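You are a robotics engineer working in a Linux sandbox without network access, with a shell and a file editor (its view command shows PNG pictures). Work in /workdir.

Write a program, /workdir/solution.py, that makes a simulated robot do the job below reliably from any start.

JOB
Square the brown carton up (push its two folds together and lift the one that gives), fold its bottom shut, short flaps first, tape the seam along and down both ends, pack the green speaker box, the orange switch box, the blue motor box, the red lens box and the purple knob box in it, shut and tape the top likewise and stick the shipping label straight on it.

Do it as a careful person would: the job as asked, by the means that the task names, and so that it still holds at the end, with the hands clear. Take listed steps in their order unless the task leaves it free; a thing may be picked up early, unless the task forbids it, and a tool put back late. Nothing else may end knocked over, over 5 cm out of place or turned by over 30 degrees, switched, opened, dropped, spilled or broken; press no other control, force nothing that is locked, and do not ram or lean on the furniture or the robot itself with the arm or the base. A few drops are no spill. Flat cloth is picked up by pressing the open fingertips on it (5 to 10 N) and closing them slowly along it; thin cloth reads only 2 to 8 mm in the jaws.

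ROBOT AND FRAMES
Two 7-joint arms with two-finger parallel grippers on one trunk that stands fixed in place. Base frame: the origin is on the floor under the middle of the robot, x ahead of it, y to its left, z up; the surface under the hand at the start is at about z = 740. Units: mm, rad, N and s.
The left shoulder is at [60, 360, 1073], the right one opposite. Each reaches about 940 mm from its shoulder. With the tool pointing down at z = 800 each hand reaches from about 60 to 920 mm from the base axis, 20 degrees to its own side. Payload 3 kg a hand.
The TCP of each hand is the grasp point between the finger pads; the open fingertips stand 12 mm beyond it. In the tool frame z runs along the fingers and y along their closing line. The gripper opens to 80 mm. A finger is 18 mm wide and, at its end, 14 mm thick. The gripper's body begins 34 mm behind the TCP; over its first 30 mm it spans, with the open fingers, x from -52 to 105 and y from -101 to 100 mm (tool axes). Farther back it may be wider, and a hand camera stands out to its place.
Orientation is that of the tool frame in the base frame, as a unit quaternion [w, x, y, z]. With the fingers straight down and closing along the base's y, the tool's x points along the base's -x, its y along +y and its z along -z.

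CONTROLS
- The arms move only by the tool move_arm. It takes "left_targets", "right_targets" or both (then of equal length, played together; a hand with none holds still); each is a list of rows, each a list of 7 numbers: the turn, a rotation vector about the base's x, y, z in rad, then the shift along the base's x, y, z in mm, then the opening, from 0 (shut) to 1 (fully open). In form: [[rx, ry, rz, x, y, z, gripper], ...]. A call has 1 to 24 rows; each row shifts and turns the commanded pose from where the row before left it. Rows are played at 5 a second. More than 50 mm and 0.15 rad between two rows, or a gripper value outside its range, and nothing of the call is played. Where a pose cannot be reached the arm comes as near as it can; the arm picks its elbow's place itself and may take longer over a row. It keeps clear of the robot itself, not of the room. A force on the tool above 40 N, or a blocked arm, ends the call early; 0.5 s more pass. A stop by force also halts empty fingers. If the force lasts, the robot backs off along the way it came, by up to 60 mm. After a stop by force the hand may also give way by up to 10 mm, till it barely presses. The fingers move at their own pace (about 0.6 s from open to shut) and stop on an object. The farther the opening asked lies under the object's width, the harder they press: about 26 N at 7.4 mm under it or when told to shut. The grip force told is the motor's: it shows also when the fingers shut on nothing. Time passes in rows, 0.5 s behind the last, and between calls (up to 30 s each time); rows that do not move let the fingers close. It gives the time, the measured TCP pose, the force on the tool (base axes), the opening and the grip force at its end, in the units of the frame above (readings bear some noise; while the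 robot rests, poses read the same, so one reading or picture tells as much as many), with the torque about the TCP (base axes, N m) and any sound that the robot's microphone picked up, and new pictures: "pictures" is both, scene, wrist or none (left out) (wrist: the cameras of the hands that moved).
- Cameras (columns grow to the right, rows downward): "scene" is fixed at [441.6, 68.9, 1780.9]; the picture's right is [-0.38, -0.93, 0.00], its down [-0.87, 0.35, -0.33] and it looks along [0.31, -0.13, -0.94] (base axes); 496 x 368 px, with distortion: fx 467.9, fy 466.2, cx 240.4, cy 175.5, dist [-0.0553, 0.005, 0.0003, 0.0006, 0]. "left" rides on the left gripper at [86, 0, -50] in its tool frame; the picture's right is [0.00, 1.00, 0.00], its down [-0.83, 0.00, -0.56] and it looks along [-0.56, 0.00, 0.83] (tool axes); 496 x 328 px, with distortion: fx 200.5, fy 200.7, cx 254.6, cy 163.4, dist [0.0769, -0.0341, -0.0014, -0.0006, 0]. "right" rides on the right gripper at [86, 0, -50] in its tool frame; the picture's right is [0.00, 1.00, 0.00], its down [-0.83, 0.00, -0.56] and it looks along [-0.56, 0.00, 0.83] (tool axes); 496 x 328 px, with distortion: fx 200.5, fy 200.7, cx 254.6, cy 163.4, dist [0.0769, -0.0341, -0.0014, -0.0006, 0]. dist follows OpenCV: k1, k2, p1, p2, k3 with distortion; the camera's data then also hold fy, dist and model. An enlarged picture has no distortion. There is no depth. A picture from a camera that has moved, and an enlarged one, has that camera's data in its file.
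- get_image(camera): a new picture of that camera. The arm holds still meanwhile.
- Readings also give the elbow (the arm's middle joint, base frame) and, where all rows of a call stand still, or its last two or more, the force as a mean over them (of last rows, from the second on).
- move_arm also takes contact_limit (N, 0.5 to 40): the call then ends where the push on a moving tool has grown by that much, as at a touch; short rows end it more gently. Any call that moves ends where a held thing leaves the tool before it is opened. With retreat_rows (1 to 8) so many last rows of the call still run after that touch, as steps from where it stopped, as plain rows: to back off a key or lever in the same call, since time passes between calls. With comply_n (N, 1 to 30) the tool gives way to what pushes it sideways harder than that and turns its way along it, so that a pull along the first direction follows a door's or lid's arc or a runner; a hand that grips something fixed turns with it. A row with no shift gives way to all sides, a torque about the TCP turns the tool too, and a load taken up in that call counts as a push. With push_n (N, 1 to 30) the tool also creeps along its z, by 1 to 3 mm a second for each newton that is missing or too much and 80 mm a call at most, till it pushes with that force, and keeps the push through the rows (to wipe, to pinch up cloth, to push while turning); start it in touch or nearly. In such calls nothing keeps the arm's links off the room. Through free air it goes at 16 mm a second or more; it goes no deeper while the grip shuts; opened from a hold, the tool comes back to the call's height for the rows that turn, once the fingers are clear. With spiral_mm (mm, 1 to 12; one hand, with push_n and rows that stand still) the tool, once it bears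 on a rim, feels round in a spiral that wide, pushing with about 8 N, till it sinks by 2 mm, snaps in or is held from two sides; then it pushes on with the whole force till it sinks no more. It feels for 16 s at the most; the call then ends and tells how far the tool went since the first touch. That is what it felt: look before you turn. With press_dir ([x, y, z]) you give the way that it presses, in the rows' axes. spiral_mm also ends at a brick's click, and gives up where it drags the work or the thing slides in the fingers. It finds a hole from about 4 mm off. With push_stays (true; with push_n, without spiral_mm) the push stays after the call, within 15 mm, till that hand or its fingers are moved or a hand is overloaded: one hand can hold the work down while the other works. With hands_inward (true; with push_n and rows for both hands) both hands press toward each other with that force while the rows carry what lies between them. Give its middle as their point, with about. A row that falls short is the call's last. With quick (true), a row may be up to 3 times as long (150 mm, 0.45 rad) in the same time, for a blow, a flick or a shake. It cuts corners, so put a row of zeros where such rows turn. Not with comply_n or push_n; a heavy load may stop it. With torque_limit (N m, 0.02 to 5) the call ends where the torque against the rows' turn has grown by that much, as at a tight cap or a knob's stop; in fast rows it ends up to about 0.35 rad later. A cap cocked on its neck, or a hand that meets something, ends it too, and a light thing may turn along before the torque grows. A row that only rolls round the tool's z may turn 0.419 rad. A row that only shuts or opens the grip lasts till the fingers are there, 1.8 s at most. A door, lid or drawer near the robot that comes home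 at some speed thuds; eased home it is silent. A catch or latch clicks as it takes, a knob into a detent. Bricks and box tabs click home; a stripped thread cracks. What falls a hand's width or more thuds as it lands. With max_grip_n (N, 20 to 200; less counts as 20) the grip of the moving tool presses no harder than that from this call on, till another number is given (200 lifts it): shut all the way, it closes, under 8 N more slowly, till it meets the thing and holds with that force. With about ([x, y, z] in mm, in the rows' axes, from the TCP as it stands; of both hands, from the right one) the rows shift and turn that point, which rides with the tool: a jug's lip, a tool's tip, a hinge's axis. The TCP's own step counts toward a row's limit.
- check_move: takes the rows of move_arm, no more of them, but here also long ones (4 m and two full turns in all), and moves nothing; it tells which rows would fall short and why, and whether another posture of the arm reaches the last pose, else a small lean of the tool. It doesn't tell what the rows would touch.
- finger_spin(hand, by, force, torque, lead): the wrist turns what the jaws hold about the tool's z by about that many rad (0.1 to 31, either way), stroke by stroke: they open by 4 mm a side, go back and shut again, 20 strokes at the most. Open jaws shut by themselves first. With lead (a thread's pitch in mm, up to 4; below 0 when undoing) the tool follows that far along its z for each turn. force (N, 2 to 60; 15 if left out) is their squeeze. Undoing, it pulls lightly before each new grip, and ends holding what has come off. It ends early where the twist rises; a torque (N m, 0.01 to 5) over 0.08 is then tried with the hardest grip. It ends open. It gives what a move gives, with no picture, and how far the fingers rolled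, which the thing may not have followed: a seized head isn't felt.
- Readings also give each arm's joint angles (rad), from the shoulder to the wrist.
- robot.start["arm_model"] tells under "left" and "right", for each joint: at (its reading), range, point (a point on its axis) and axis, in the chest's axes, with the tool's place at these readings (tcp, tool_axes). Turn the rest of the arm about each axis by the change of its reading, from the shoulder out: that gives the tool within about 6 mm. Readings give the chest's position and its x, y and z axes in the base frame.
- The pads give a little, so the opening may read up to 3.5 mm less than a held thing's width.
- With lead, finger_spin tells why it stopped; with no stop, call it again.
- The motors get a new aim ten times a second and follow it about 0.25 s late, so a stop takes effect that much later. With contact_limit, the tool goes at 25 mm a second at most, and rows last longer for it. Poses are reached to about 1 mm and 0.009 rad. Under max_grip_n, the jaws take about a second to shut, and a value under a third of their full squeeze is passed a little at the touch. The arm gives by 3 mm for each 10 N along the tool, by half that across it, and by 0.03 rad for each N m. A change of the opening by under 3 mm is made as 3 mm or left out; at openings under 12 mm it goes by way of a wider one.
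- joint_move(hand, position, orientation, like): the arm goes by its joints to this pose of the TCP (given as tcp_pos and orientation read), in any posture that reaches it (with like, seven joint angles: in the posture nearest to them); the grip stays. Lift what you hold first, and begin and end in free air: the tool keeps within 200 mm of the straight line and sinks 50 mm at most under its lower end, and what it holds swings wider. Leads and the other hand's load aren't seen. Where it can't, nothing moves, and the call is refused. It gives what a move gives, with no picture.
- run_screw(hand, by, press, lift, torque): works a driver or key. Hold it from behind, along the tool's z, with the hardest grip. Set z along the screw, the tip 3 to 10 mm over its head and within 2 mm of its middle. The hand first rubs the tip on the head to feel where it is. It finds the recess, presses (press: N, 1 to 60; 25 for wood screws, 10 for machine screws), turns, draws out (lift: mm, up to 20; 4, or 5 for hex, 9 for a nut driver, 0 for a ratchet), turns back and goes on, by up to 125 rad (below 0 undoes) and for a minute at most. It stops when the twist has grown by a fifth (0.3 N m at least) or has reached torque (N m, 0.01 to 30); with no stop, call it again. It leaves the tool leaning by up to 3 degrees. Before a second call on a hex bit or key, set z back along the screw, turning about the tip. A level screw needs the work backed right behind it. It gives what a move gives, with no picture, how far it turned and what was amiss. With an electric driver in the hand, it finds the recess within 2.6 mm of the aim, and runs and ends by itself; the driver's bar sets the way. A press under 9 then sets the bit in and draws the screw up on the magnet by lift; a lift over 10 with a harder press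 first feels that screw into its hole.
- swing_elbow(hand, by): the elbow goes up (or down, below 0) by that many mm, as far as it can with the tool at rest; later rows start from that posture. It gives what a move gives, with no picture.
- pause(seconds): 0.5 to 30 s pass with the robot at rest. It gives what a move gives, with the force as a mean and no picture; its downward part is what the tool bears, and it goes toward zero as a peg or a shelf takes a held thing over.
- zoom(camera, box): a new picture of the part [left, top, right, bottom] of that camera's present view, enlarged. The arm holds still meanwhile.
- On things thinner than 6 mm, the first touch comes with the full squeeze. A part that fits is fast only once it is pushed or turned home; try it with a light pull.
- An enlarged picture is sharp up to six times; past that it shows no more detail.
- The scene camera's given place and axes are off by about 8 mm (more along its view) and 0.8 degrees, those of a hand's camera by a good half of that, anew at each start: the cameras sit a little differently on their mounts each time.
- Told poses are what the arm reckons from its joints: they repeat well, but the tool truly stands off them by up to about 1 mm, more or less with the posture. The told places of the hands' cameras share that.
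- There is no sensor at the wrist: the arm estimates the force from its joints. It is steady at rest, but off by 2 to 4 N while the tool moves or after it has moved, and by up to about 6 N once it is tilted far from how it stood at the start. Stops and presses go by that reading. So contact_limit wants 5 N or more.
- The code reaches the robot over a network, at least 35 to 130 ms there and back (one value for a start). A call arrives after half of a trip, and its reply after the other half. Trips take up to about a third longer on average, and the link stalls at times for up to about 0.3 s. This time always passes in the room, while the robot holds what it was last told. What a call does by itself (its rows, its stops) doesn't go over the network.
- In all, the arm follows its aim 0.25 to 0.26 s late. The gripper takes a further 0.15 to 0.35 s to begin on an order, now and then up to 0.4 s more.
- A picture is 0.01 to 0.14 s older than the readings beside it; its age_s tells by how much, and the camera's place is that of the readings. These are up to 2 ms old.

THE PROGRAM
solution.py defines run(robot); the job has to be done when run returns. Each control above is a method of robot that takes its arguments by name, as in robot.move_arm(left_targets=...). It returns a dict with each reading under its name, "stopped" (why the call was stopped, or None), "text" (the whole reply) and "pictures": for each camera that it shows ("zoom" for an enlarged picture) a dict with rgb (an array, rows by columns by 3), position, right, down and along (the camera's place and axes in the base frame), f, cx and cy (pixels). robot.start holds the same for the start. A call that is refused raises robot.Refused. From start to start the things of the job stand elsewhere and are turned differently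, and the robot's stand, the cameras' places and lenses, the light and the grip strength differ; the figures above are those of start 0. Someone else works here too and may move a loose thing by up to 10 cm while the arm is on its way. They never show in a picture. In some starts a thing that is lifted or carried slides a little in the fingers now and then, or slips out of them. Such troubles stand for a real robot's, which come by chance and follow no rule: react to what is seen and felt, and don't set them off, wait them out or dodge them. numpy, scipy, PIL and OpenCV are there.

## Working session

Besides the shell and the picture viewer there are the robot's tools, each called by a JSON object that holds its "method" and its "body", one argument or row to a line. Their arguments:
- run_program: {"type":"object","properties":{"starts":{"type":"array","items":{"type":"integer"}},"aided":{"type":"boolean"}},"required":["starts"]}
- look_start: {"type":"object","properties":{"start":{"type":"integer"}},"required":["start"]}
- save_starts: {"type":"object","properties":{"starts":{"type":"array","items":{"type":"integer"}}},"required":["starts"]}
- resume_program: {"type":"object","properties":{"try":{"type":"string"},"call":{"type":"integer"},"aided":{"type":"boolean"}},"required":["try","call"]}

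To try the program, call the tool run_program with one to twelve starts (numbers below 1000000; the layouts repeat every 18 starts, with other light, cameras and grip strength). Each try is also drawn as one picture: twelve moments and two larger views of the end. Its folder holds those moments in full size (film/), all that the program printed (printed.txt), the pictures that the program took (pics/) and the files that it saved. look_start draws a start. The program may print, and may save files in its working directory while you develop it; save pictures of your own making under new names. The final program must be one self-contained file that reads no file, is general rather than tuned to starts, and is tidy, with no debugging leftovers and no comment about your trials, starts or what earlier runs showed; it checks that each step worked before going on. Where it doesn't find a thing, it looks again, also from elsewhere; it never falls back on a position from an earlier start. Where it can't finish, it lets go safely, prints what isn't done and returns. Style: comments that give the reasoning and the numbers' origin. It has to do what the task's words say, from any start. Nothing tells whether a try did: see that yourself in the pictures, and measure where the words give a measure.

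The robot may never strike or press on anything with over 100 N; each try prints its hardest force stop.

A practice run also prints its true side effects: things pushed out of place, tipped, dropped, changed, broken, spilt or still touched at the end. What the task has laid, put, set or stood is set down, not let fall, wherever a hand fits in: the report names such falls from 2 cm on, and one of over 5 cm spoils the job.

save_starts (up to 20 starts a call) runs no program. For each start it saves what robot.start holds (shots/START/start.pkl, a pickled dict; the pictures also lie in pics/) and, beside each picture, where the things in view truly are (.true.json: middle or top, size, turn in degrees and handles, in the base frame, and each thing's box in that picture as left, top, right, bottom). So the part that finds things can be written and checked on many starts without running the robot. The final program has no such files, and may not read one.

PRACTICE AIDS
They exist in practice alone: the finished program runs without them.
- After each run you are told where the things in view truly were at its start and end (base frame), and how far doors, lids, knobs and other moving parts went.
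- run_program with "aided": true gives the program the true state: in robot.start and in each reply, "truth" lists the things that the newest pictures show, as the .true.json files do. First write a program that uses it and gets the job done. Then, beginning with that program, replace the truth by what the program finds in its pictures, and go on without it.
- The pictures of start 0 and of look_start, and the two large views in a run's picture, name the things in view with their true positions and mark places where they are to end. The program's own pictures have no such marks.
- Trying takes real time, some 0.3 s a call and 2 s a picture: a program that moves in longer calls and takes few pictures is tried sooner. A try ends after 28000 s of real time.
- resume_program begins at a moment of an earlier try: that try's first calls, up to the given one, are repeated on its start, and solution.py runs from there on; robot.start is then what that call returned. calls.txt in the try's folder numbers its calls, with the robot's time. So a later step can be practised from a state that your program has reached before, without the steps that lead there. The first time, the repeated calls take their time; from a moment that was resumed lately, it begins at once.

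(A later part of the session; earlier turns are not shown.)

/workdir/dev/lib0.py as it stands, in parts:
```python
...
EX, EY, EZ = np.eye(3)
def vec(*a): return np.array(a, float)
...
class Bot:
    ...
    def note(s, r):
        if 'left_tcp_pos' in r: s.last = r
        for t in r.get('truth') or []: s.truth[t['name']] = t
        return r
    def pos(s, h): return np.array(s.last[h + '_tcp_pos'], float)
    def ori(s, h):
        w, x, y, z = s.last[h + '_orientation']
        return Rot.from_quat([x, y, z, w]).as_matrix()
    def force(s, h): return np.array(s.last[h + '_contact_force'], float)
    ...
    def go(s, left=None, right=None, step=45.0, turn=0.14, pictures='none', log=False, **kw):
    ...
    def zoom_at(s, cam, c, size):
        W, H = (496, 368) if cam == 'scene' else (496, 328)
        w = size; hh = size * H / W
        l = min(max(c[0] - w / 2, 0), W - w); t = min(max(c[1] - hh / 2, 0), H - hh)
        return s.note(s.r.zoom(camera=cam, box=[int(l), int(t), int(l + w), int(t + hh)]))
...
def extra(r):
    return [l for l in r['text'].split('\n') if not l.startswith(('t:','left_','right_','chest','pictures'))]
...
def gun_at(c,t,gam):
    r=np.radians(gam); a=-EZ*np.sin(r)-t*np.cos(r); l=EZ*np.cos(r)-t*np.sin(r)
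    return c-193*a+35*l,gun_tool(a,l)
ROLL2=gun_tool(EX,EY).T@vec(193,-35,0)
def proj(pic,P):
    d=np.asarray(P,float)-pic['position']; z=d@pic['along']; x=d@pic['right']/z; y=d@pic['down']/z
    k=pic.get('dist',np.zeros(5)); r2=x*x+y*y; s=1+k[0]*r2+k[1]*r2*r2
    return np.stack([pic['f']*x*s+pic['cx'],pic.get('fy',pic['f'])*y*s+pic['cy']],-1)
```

```bash
cd /workdir; ls runs | tail -5; ls runs/031_start12 runs/031_start12/pics; cat dev/lib0.py; cat dev/e18.py
```

```text
027_start12
028_start12
029_start12
030_start12
031_start12
runs/031_start12:
calls.txt
film
film.png
pics
printed.txt
solution.py

runs/031_start12/pics:
178_right.json
178_right.png
178_scene.json
178_scene.png
179_scene.json
179_scene.png
184_zoom.json
184_zoom.png
188_zoom.json
188_zoom.png
190_zoom.json
190_zoom.png
193_zoom.json
193_zoom.png
194_left.json
194_left.png
import json
import numpy as np
import cv2
from scipy.spatial.transform import Rotation as Rot

np.set_printoptions(precision=1, suppress=True, linewidth=200)
EX, EY, EZ = np.eye(3)
def vec(*a): return np.array(a, float)
def unit(v): return np.asarray(v, float) / np.linalg.norm(v)
def rot(axis, deg): return Rot.from_rotvec(unit(axis) * np.radians(deg)).as_matrix()
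def frame(z, x):
    z = unit(z); x = unit(x - z * np.dot(x, z))
    return np.column_stack([x, np.cross(z, x), z])
DOWN = frame(-EZ, -EX)

class Bot:
    def __init__(s, robot):
        s.r = robot; s.last = robot.start; s.grip = {}
        s.truth = {}
        s.note(robot.start)
        for h in ('left', 'right'):
            s.grip[h] = min(1.0, s.last[h + '_grip_width'] / 80)
            if s.last[h + '_finger_force'] > 5: s.grip[h] = 0.0
        s.cmd = {}
        s.sync()
    def sync(s, hands=('left', 'right')):
        for h in hands: s.cmd[h] = (s.pos(h), s.ori(h))
    def note(s, r):
        if 'left_tcp_pos' in r: s.last = r
        for t in r.get('truth') or []: s.truth[t['name']] = t
        return r
    def pos(s, h): return np.array(s.last[h + '_tcp_pos'], float)
    def ori(s, h):
        w, x, y, z = s.last[h + '_orientation']
        return Rot.from_quat([x, y, z, w]).as_matrix()
    def force(s, h): return np.array(s.last[h + '_contact_force'], float)
    def rows(s, h, way, n=None, step=45.0, turn=0.14):
        p, R = s.cmd[h]; out = []
        for w in way:
            q = p if w[0] is None else np.asarray(w[0], float)
            Q = R if w[1] is None else w[1]
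            g = w[2] if len(w) > 2 and w[2] is not None else s.grip[h]
            rv = Rot.from_matrix(Q @ R.T).as_rotvec()
            k = max(1, int(np.ceil(max(np.linalg.norm(q - p) / step, np.linalg.norm(rv) / turn))))
            out += [list(rv / k) + list((q - p) / k) + [g]] * k
            p, R = q, Q; s.grip[h] = g
        s.cmd[h] = (p, R)
        return out
    def go(s, left=None, right=None, step=45.0, turn=0.14, pictures='none', log=False, **kw):
        R = {h: s.rows(h, w, step=step, turn=turn) for h, w in (('left', left), ('right', right)) if w}
        n = max(len(v) for v in R.values())
        for h in R: R[h] += [[0.0] * 6 + [R[h][-1][6]]] * (n - len(R[h]))
        for i in range(0, n, 24):
            a = {h + '_targets': [[float(x) for x in r] for r in v[i:i + 24]] for h, v in R.items()}
            r = s.note(s.r.move_arm(pictures=pictures if i + 24 >= n else 'none', **a, **kw))
            if r['stopped']:
                s.sync(R); break
        if log:
            for h in R: print(' ', h, s.pos(h), 'F', s.force(h), 'w', r[h + '_grip_width'], r[h + '_finger_force'], 'stop:', r['stopped'])
        return r
    def zoom_at(s, cam, c, size):
        W, H = (496, 368) if cam == 'scene' else (496, 328)
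        w = size; hh = size * H / W
        l = min(max(c[0] - w / 2, 0), W - w); t = min(max(c[1] - hh / 2, 0), H - hh)
        return s.note(s.r.zoom(camera=cam, box=[int(l), int(t), int(l + w), int(t + hh)]))
CAM_P = vec(86, 0, -50)
CAM_ALONG = unit([-0.5625, 0, 0.827])
def look_pose(target, direction, dist, up):
    """tool pose whose camera looks along direction at target from dist; up = rough direction of tool x"""
    a = unit(direction); u = unit(up - a * np.dot(up, a))
    # camera axes in tool: along, cu
    cu = unit([0.827, 0, 0.5625])
    R = np.column_stack([a, u, np.cross(a, u)]) @ np.column_stack([CAM_ALONG, cu, np.cross(CAM_ALONG, cu)]).T
    c = np.asarray(target, float) - a * dist
    return c - R @ CAM_P, R
def angles(b):
    out=[]
    for n,t in b.truth.items():
        if 'now' in t: out.append(''.join(w[0] for w in n.replace('brown carton ','').replace('back','Back').split())+'=%d'%t['now'])
    c=b.truth.get('brown carton')
    return ' '.join(sorted(out))+' | %s yaw %s tilt %s'%(c['centre'],c['yaw'],c['tilt'])

def st(b,tag='',r=None):
    print(tag,'R',b.pos('right'),b.force('right'),'L',b.pos('left'),b.force('left'),angles(b),(b.last['stopped'] or '')[:60])
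ROLLER=vec(-208,-35,0)
def gun_pose(c,t,psi):
    n=-EZ; r=np.radians(psi)
    s=n*np.cos(r)+t*np.sin(r); a=n*np.sin(r)-t*np.cos(r)
    R=np.column_stack([-a,-s,np.cross(a,s)])
    return c-R@ROLLER,R
def extra(r):
    return [l for l in r['text'].split('\n') if not l.startswith(('t:','left_','right_','chest','pictures'))]
GT=26.0
def gun_tool(a,l):
    n=np.cross(a,l); r=np.radians(GT)
    return frame(-n*np.cos(r)+a*np.sin(r),a)
def gun_at(c,t,gam):
    r=np.radians(gam); a=-EZ*np.sin(r)-t*np.cos(r); l=EZ*np.cos(r)-t*np.sin(r)
    return c-193*a+35*l,gun_tool(a,l)
ROLL2=gun_tool(EX,EY).T@vec(193,-35,0)
def proj(pic,P):
    d=np.asarray(P,float)-pic['position']; z=d@pic['along']; x=d@pic['right']/z; y=d@pic['down']/z
    k=pic.get('dist',np.zeros(5)); r2=x*x+y*y; s=1+k[0]*r2+k[1]*r2*r2
    return np.stack([pic['f']*x*s+pic['cx'],pic.get('fy',pic['f'])*y*s+pic['cy']],-1)
def run(robot):
    b=Bot(robot)
    pic=b.note(robot.get_image(camera='scene'))['pictures']['scene']
    def s(tag):
        Rr=b.ori('right'); g=b.truth['red tape gun']
        print(tag,b.pos('right')+Rr@ROLL2,b.force('right'),b.last['right_torque'],b.last['right_grip_width'],Rr.T@(vec(*g['centre'])-b.pos('right')),'L',b.force('left'),b.truth['brown carton']['centre'],b.last['stopped'],[l for l in extra(b.last) if 'joints allow' not in l])
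    G=lambda x,z,g: gun_at(vec(x,7,z),-EX,g)
    Z=lambda: b.zoom_at('scene',proj(pic,vec(740,7,920)),130)
    b.go(right=[G(797,900,88),G(797,862,88)],step=20); s('beside')
    for x in (788,785,782):
        b.go(right=[G(x,862,88)]*2); s(x)
    Z()
    for z in (880,900,921):
        b.go(right=[G(782,z,88)],step=7); s(z)
    Z()
    b.go(right=[G(773.5+(12.5-4+a/90*2)*np.cos(np.radians(a)),921+(12.5-4+a/90*2)*np.sin(np.radians(a)),88-a/9) for a in range(15,91,15)]); s('top')
    Z()
    for x in (750,700):
        b.go(right=[G(x,931.5,78)],step=8); s(x)
    Z()
    b.note(robot.get_image(camera='left'))
    print(b.truth.keys())
```

```bash
cd /workdir; cat tmp/mont.py; SC=1 python3 tmp/mont.py tmp/m.png 3 runs/031_start12/pics/184_zoom.png runs/031_start12/pics/188_zoom.png runs/031_start12/pics/190_zoom.png runs/031_start12/pics/193_zoom.png runs/031_start12/pics/194_left.png runs/031_start12/pics/178_right.png; cat runs/031_start12/printed.txt
```

```text
import sys,numpy as np,cv2,os
from PIL import Image
# usage: mont.py out cols files...
out=sys.argv[1]; cols=int(sys.argv[2]); fs=sys.argv[3:]
sc=float(os.environ.get('SC','1'))
ims=[]
for f in fs:
    im=np.array(Image.open(f).convert('RGB'))
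    if sc!=1: im=cv2.resize(im,None,fx=sc,fy=sc,interpolation=cv2.INTER_AREA if sc<1 else cv2.INTER_CUBIC)
    im=im.copy()
    cv2.putText(im,os.path.basename(f)[:-4],(3,14),0,0.5,(0,0,0),3)
    cv2.putText(im,os.path.basename(f)[:-4],(3,14),0,0.5,(255,255,0),1)
    ims.append(im)
H=max(i.shape[0] for i in ims);W=max(i.shape[1] for i in ims)
rows=(len(ims)+cols-1)//cols
M=np.zeros((rows*H,cols*W,3),np.uint8)
for k,i in enumerate(ims):
    M[k//cols*H:k//cols*H+i.shape[0],k%cols*W:k%cols*W+i.shape[1]]=i
Image.fromarray(M).save(out)
beside [796.2   6.8 862.6] [-0.1  0.2 -5.4] [0.11, -0.01, -0.01] 21.8 [ 43.4 -17.1  23.2] L [ 1.1 -0.9 18.6] [656.0, -69.0, 866.0] None ['stops so far: 4, the hardest at 65 N']
788 [786.    6.7 863. ] [ 0.1  0.9 -6.2] [0.04, 0.01, 0.03] 21.8 [ 42.4 -16.8  23.3] L [ 0.6 -1.  18.8] [656.0, -69.0, 866.0] None ['stops so far: 4, the hardest at 65 N']
785 [783.9   6.8 862.3] [-0.3  1.7 -5.4] [0.02, -0.01, 0.18] 21.8 [ 42.8 -17.1  23.3] L [ 1.1 -1.3 18.4] [656.0, -69.0, 866.0] None ['stops so far: 4, the hardest at 65 N']
782 [783.6   6.4 862.3] [ 2.9  0.6 -4.3] [0.05, -0.22, 0.36] 21.8 [ 42.6 -16.9  22.5] L [ 0.9 -1.  18.6] [656.0, -69.0, 866.0] None ['stops so far: 4, the hardest at 65 N']
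880 [782.9   6.5 880.3] [ 3.   2.6 -7.3] [0.02, -0.41, 0.07] 21.8 [ 42.4 -17.8  23. ] L [ 0.8 -1.  18.5] [656.0, -69.0, 866.0] None ['stops so far: 4, the hardest at 65 N']
900 [783.2   6.6 900.2] [ 1.1  1.6 -7.2] [0.17, -0.43, -0.12] 21.8 [ 43.5 -17.3  22.7] L [ 0.8 -0.8 18.5] [656.0, -69.0, 866.0] None ['stops so far: 4, the hardest at 65 N']
921 [779.9   6.8 921. ] [ 0.5  1.5 -6.4] [0.14, -0.04, 0.02] 21.8 [ 42.5 -16.8  23. ] L [ 1.4 -1.5 18.2] [656.0, -69.0, 866.0] None ['stops so far: 4, the hardest at 65 N']
top [770.9   6.8 932. ] [ 1.4  0.4 -7.4] [0.32, -0.01, 0.21] 21.8 [ 42.6 -17.3  23. ] L [ 1.7 -1.3 17.8] [656.0, -69.0, 866.0] None ['stops so far: 4, the hardest at 65 N']
750 [747.6   6.  931.9] [ 2.4  0.6 -7. ] [0.17, 0.24, 0.39] 21.8 [ 42.7 -17.6  22.8] L [ 1.6 -1.2 17.8] [656.0, -69.0, 866.0] None ['stops so far: 4, the hardest at 65 N']
700 [697.7   6.3 931.3] [ 0.7  1.7 -6. ] [0.08, 0.19, 0.01] 21.8 [ 43.2 -17.4  22.7] L [ 0.9 -0.9 18.7] [656.0, -69.0, 866.0] None ['stops so far: 4, the hardest at 65 N']
dict_keys(['brown carton', 'green speaker box', 'brown carton inside', 'orange switch box', 'blue motor box', 'red lens box', 'purple knob box', 'shipping label', 'brown carton left bottom flap', 'brown carton left wall', 'red tape gun', 'brown carton front bottom flap', 'brown carton back bottom flap', 'brown carton back wall', 'brown carton left top flap', 'brown carton right bottom flap'])
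```

View /workdir/tmp/m.png

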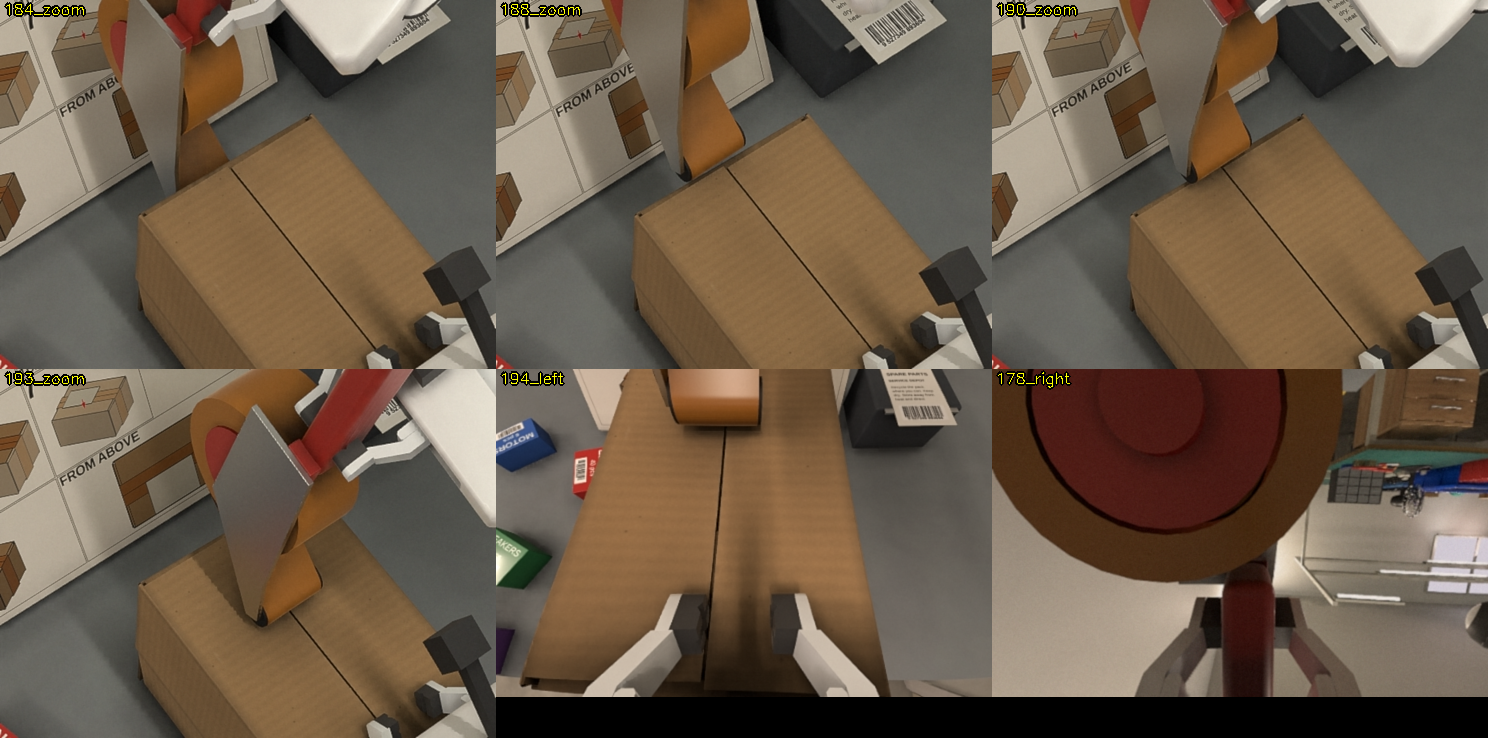

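```bash
cd /workdir; cat > dev/e18.py <<'E'
def run(robot):
    b=Bot(robot)
    pic=b.note(robot.get_image(camera='scene'))['pictures']['scene']
    def s(tag):
        Rr=b.ori('right'); g=b.truth['red tape gun']
        print(tag,b.pos('right')+Rr@ROLL2,b.force('right'),b.last['right_torque'],b.last['right_grip_width'],Rr.T@(vec(*g['centre'])-b.pos('right')),'L',b.force('left'),b.truth['brown carton']['centre'],b.last['stopped'],[l for l in extra(b.last) if 'joints allow' not in l and 'stops so' not in l])
    G=lambda x,z,g: gun_at(vec(x,3,z),-EX,g)
    Z=lambda: b.zoom_at('scene',proj(pic,vec(740,7,920)),130)
    b.go(right=[G(797,900,88),G(797,862,88)],step=20); s('beside')
    for x in (782,779,776,773):
        b.go(right=[G(x,862,88)]*2); Z(); s(x)
    for z in (880,900,915):
        b.go(right=[G(773,z,88)],step=7); s(z)
    Z()
    b.go(right=[G(771+(2+a/90*2)*np.cos(np.radians(a)),920+(2+a/90*2)*np.sin(np.radians(a)),88-a/9) for a in range(15,91,15)]); s('top')
    Z()
    for x in (750,700):
        b.go(right=[G(x,924,78)],step=8); s(x)
    Z()
    b.note(robot.get_image(camera='left'))
    print([k for k in b.truth if 'tape' in k])
E
dev/mk.sh dev/lib0.py dev/e18.py; cat dev/mk.sh
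```

```text
#!/bin/bash
# mk.sh files... -> solution.py
cd /workdir; cat "$@" > solution.py; python3 -m py_compile solution.py
```

{"method": "resume_program", "body": {
  "try": "030_start12",
  "call": 131,
  "aided": true
}}

```text
start 12: the program ran to its end; ended at 356 s after 20 calls; force stops 0; side effects: wj carton back bottom is still touched; wj carton front bottom is still touched; wj tape gun is still touched; picture: runs/032_start12/film.png
truly, at the start (base frame, mm): brown carton middle [700.0, 65.0, 742.0], turned -90.0 degrees; green speaker box middle [649.0, 310.0, 757.0], turned -117.0 degrees; brown carton inside top [655.0, 65.0, 818.0], turned -90.0 degrees; orange switch box middle [640.0, 418.0, 757.0], turned 77.0 degrees; blue motor box middle [837.0, 366.0, 757.0], turned 125.0 degrees; red lens box middle [758.0, 228.0, 757.0], turned -175.0 degrees; purple knob box middle [539.0, 319.0, 757.0], turned 87.0 degrees; shipping label middle [870.0, -245.0, 815.0], turned -90.0 degrees; brown carton back bottom flap middle [611.0, -85.0, 751.0], turned to 0.0 degrees (shut 90.0, open 0.0); brown carton back wall middle [700.0, -85.0, 751.0], turned to 178.0 degrees (shut 90.0, open 0.0); brown carton back top flap middle [789.0, -85.0, 751.0], turned to 0.0 degrees (shut 90.0, open 0.0); brown carton front bottom flap middle [611.0, 65.0, 742.0], turned to 0.0 degrees (shut 90.0, open 0.0); brown carton left bottom flap middle [615.0, 100.0, 748.0], turned to 0.0 degrees (shut 90.0, open 0.0); brown carton left wall middle [700.0, 100.0, 748.0], turned to 2.0 degrees (shut 90.0, open 0.0); brown carton front top flap middle [789.0, 65.0, 742.0], turned to 0.0 degrees (shut 90.0, open 0.0); brown carton left top flap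 middle [785.0, 100.0, 748.0], turned to 0.0 degrees (shut 90.0, open 0.0)
truly, at the end (base frame, mm): brown carton middle [656.0, -69.0, 866.0], turned -1.0 degrees; green speaker box middle [649.0, 310.0, 757.0], turned -117.0 degrees; brown carton inside top [657.0, 8.0, 911.0], turned -1.0 degrees; orange switch box middle [640.0, 418.0, 757.0], turned 77.0 degrees; blue motor box middle [837.0, 366.0, 757.0], turned 125.0 degrees; red lens box middle [778.0, 223.0, 757.0], turned -166.0 degrees; purple knob box middle [539.0, 319.0, 757.0], turned 87.0 degrees; shipping label middle [870.0, -245.0, 815.0], turned -90.0 degrees; brown carton left bottom flap middle [585.0, 9.0, 913.0], turned to 90.0 degrees (shut 90.0, open 0.0); brown carton left wall middle [547.0, 10.0, 866.0], turned to 88.9 degrees (shut 90.0, open 0.0); red tape gun middle [721.0, 4.0, 1079.0], turned 2.0 degrees; brown carton front bottom flap middle [656.0, -31.0, 917.0], turned to 90.3 degrees (shut 90.0, open 0.0); brown carton back bottom flap middle [661.0, 47.0, 916.0], turned to 90.3 degrees (shut 90.0, open 0.0); brown carton back wall middle [661.0, 85.0, 866.0], turned to 91.1 degrees (shut 90.0, open 0.0); brown carton left top flap middle [547.0, 10.0, 781.0], turned to -0.0 degrees (shut 90.0, open 0.0); brown carton right bottom flap middle [732.0, 7.0, 913.0], turned to 90.0 degrees (shut 90.0, open 0.0)
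truly, parts that move: brown carton back bottom flap turns from 90 (shut) to 0 (open) degrees: 0 at the start, 0 to 90.3 on the way, 90.3 at the end; brown carton back wall turns from 90 (shut) to 0 (open) degrees: 178 at the start, 91 to 178 on the way, 91.1 at the end; brown carton back top flap turns from 90 (shut) to 0 (open) degrees: 0 at the start, 0 to 0 on the way, 0 at the end; brown carton front bottom flap turns from 90 (shut) to 0 (open) degrees: 0 at the start, 0 to 90.3 on the way, 90.3 at the end; brown carton left bottom flap turns from 90 (shut) to 0 (open) degrees: 0 at the start, 0 to 90 on the way, 90 at the end; brown carton left wall turns from 90 (shut) to 0 (open) degrees: 2 at the start, 2 to 89 on the way, 88.9 at the end; brown carton front top flap turns from 90 (shut) to 0 (open) degrees: 0 at the start, 0 to 0 on the way, 0 at the end; brown carton left top flap turns from 90 (shut) to 0 (open) degrees: 0 at the start, 0 to 0 on the way, -0 at the end
beside [796.4   3.3 863. ] [ 0.   0.6 -5.4] [0.09, -0.01, -0.04] 21.8 [ 43.  -17.   22.5] L [ 1.4 -1.3 18.1] [656.0, -69.0, 866.0] None []
782 [782.9   1.2 862.2] [ 2.4  0.7 -6.3] [-0.05, -0.41, -0.13] 21.8 [ 42.8 -17.1  23.7] L [ 1.  -0.8 18.4] [656.0, -69.0, 866.0] None []
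779 [781.8   2.4 862.2] [ 3.3  0.8 -5.3] [0.01, -0.62, 0.15] 21.8 [ 42.8 -17.5  22.5] L [ 0.8 -1.  18.5] [656.0, -69.0, 866.0] None []
776 [779.1   3.3 862.4] [ 4.8  0.7 -6.3] [0.27, -0.66, 0.03] 22.2 [ 43.  -18.5  22.9] L [ 0.8 -0.9 18.4] [656.0, -69.0, 866.0] None []
773 [776.5   2.4 862.4] [ 5.2  1.2 -6.6] [0.25, -0.72, -0.02] 22.6 [ 43.1 -19.1  22.8] L [ 0.8 -1.1 18.6] [656.0, -69.0, 866.0] None []
880 [776.    2.2 879.9] [ 3.5  1.7 -7.2] [0.0, -0.69, -0.12] 22.6 [ 42.5 -19.3  22.6] L [ 1.2 -1.4 17.9] [656.0, -69.0, 866.0] None []
900 [775.6   2.5 900.4] [ 4.6  1.3 -6.2] [0.04, -0.54, -0.12] 22.6 [ 43.  -18.6  22.5] L [ 0.5 -1.2 18.8] [656.0, -69.0, 866.0] None []
915 [774.2   2.8 916.3] [ 5.1  0.7 -4.6] [-0.03, -0.31, 0.17] 22.6 [ 42.5 -19.2  23. ] L [ 0.6 -1.1 18.7] [656.0, -69.0, 866.0] None []
top [771.2   3.1 924.9] [ 5.2  1.  -3.7] [0.28, -0.31, 0.25] 21.8 [ 43.3 -18.   22.7] L [ 0.9 -1.1 18.5] [656.0, -69.0, 866.0] None ['heard: rip, rip']
750 [747.9   2.8 927.4] [3.6 0.4 3.3] [0.06, -0.01, 0.39] 21.8 [ 43.5 -17.3  22.5] L [ 1.3 -1.1 18. ] [656.0, -69.0, 866.0] None []
700 [699.7   2.5 927.2] [ 1.8 -0.3  6.1] [-0.09, -0.1, 0.12] 21.8 [ 43.3 -17.   22.5] L [ 1.4 -0.9 17.8] [656.0, -69.0, 866.0] None ['heard: rip, rip']
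['red tape gun']
```

```bash
cd /workdir; SC=1 python3 tmp/mont.py tmp/m.png 3 $(ls runs/032_start12/pics/*zoom.png | tail -5) runs/032_start12/pics/*left.png
```

```text
(no output)
```

View /workdir/tmp/m.png

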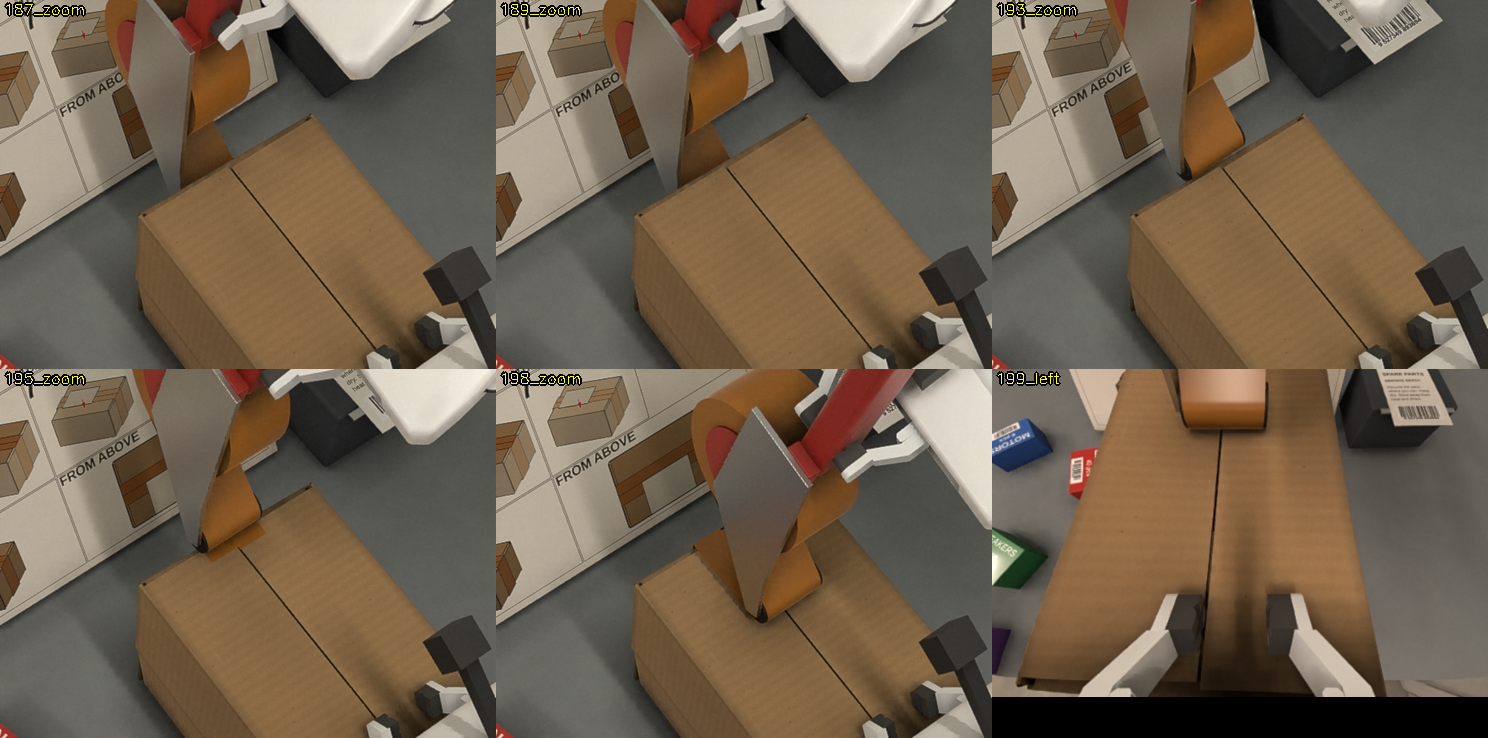

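```bash
cd /workdir; tail -3 runs/032_start12/calls.txt | cut -c1-150; cat > dev/e19.py <<'E'
def run(robot):
    b=Bot(robot)
    pic=b.note(robot.get_image(camera='scene'))['pictures']['scene']
    def s(tag):
        Rr=b.ori('right'); g=b.truth.get('red tape gun')
        print(tag,b.pos('right')+Rr@ROLL2,b.force('right'),b.last['right_torque'],b.last['right_grip_width'],Rr.T@(vec(*g['centre'])-b.pos('right')),'L',b.force('left'),b.truth['brown carton']['centre'],b.last['stopped'],[l for l in extra(b.last) if 'joints allow' not in l and 'stops so' not in l])
    G=lambda x,z,g: gun_at(vec(x,3,z),-EX,g)
    Z=lambda: b.zoom_at('scene',proj(pic,vec(700,7,920)),130)
    b.go(right=[G(660,924,78)],step=8); s('on')
    Z()
    for z in (935,950,980,1020):
        b.go(right=[G(660,z,78)],step=8); Z(); s(z)
    b.note(robot.get_image(camera='left'))
    print([k for k in b.truth if 'tape' in k])
E
dev/mk.sh dev/lib0.py dev/e19.py
```

```text
149 356.1 s move_arm
150 356.1 s zoom
151 356.2 s get_image
```

{"method": "resume_program", "body": {
  "try": "032_start12",
  "call": 151,
  "aided": true
}}

```text
start 12: the program ran to its end; ended at 363 s after 12 calls; force stops 0; side effects: wj carton back bottom is still touched; wj carton front bottom is still touched; wj tape gun is still touched; picture: runs/033_start12/film.png
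truly, at the start (base frame, mm): brown carton middle [700.0, 65.0, 742.0], turned -90.0 degrees; green speaker box middle [649.0, 310.0, 757.0], turned -117.0 degrees; brown carton inside top [655.0, 65.0, 818.0], turned -90.0 degrees; orange switch box middle [640.0, 418.0, 757.0], turned 77.0 degrees; blue motor box middle [837.0, 366.0, 757.0], turned 125.0 degrees; red lens box middle [758.0, 228.0, 757.0], turned -175.0 degrees; purple knob box middle [539.0, 319.0, 757.0], turned 87.0 degrees; shipping label middle [870.0, -245.0, 815.0], turned -90.0 degrees; brown carton back bottom flap middle [611.0, -85.0, 751.0], turned to 0.0 degrees (shut 90.0, open 0.0); brown carton back wall middle [700.0, -85.0, 751.0], turned to 178.0 degrees (shut 90.0, open 0.0); brown carton back top flap middle [789.0, -85.0, 751.0], turned to 0.0 degrees (shut 90.0, open 0.0); brown carton front bottom flap middle [611.0, 65.0, 742.0], turned to 0.0 degrees (shut 90.0, open 0.0); brown carton left bottom flap middle [615.0, 100.0, 748.0], turned to 0.0 degrees (shut 90.0, open 0.0); brown carton left wall middle [700.0, 100.0, 748.0], turned to 2.0 degrees (shut 90.0, open 0.0); brown carton front top flap middle [789.0, 65.0, 742.0], turned to 0.0 degrees (shut 90.0, open 0.0); brown carton left top flap middle [785.0, 100.0, 748.0], turned to 0.0 degrees (shut 90.0, open 0.0)
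truly, at the end (base frame, mm): brown carton middle [656.0, -69.0, 866.0], turned -1.0 degrees; green speaker box middle [649.0, 310.0, 757.0], turned -117.0 degrees; brown carton inside top [657.0, 8.0, 911.0], turned -1.0 degrees; orange switch box middle [640.0, 418.0, 757.0], turned 77.0 degrees; blue motor box middle [837.0, 366.0, 757.0], turned 125.0 degrees; red lens box middle [778.0, 223.0, 757.0], turned -166.0 degrees; purple knob box middle [539.0, 319.0, 757.0], turned 87.0 degrees; shipping label middle [870.0, -245.0, 815.0], turned -90.0 degrees; brown carton left bottom flap middle [585.0, 9.0, 913.0], turned to 90.1 degrees (shut 90.0, open 0.0); brown carton left wall middle [547.0, 10.0, 866.0], turned to 88.9 degrees (shut 90.0, open 0.0); red tape gun middle [681.0, 4.0, 1168.0], turned 2.0 degrees; brown carton front bottom flap middle [656.0, -31.0, 917.0], turned to 90.3 degrees (shut 90.0, open 0.0); brown carton back bottom flap middle [661.0, 47.0, 917.0], turned to 90.3 degrees (shut 90.0, open 0.0); brown carton back wall middle [661.0, 85.0, 866.0], turned to 91.1 degrees (shut 90.0, open 0.0); brown carton left top flap middle [547.0, 10.0, 781.0], turned to -0.0 degrees (shut 90.0, open 0.0); brown carton right bottom flap middle [732.0, 7.0, 913.0], turned to 90.1 degrees (shut 90.0, open 0.0)
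truly, parts that move: brown carton back bottom flap turns from 90 (shut) to 0 (open) degrees: 0 at the start, 0 to 90.3 on the way, 90.3 at the end; brown carton back wall turns from 90 (shut) to 0 (open) degrees: 178 at the start, 91 to 178 on the way, 91.1 at the end; brown carton back top flap turns from 90 (shut) to 0 (open) degrees: 0 at the start, 0 to 7.3 on the way, 7.3 at the end; brown carton front bottom flap turns from 90 (shut) to 0 (open) degrees: 0 at the start, 0 to 90.3 on the way, 90.3 at the end; brown carton left bottom flap turns from 90 (shut) to 0 (open) degrees: 0 at the start, 0 to 90.1 on the way, 90.1 at the end; brown carton left wall turns from 90 (shut) to 0 (open) degrees: 2 at the start, 2 to 89 on the way, 88.9 at the end; brown carton front top flap turns from 90 (shut) to 0 (open) degrees: 0 at the start, 0 to 0 on the way, 0 at the end; brown carton left top flap turns from 90 (shut) to 0 (open) degrees: 0 at the start, 0 to 0 on the way, -0 at the end
on [663.3   2.5 927.1] [ 2.8  0.4 13. ] [-0.15, -0.39, 0.1] 21.8 [ 43.6 -17.1  22.5] L [ 1.1 -0.5 18.1] [655.0, -69.0, 866.0] None ['heard: rip']
935 [657.5   3.5 931.6] [-1.   2.3 -5.8] [0.16, -0.08, -0.16] 21.8 [ 43.7 -17.2  22.3] L [ 0.6 -0.7 18.5] [655.0, -69.0, 866.0] None []
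950 [659.6   3.1 947. ] [-0.2  1.6 -5.6] [-0.05, 0.08, -0.27] 21.8 [ 43.3 -17.4  22.5] L [ 0.6 -0.8 18.5] [655.0, -69.0, 866.0] None []
980 [659.4   3.4 976.4] [ 0.4  1.8 -7.1] [0.25, -0.11, -0.18] 21.8 [ 43.7 -17.4  22.5] L [ 0.6 -0.7 18.5] [656.0, -69.0, 866.0] None []
1020 [ 659.8    3.5 1017.2] [ 0.9  1.4 -6.2] [0.19, 0.08, -0.03] 21.8 [ 43.5 -17.   22.3] L [ 1.  -1.3 17.8] [656.0, -69.0, 866.0] None ['heard: snap']
['red tape gun']
```

```bash
cd /workdir; SC=1 python3 tmp/mont.py tmp/m.png 3 $(ls runs/033_start12/pics/*zoom.png | tail -5) runs/033_start12/pics/*left.png
```

```text
(no output)
```

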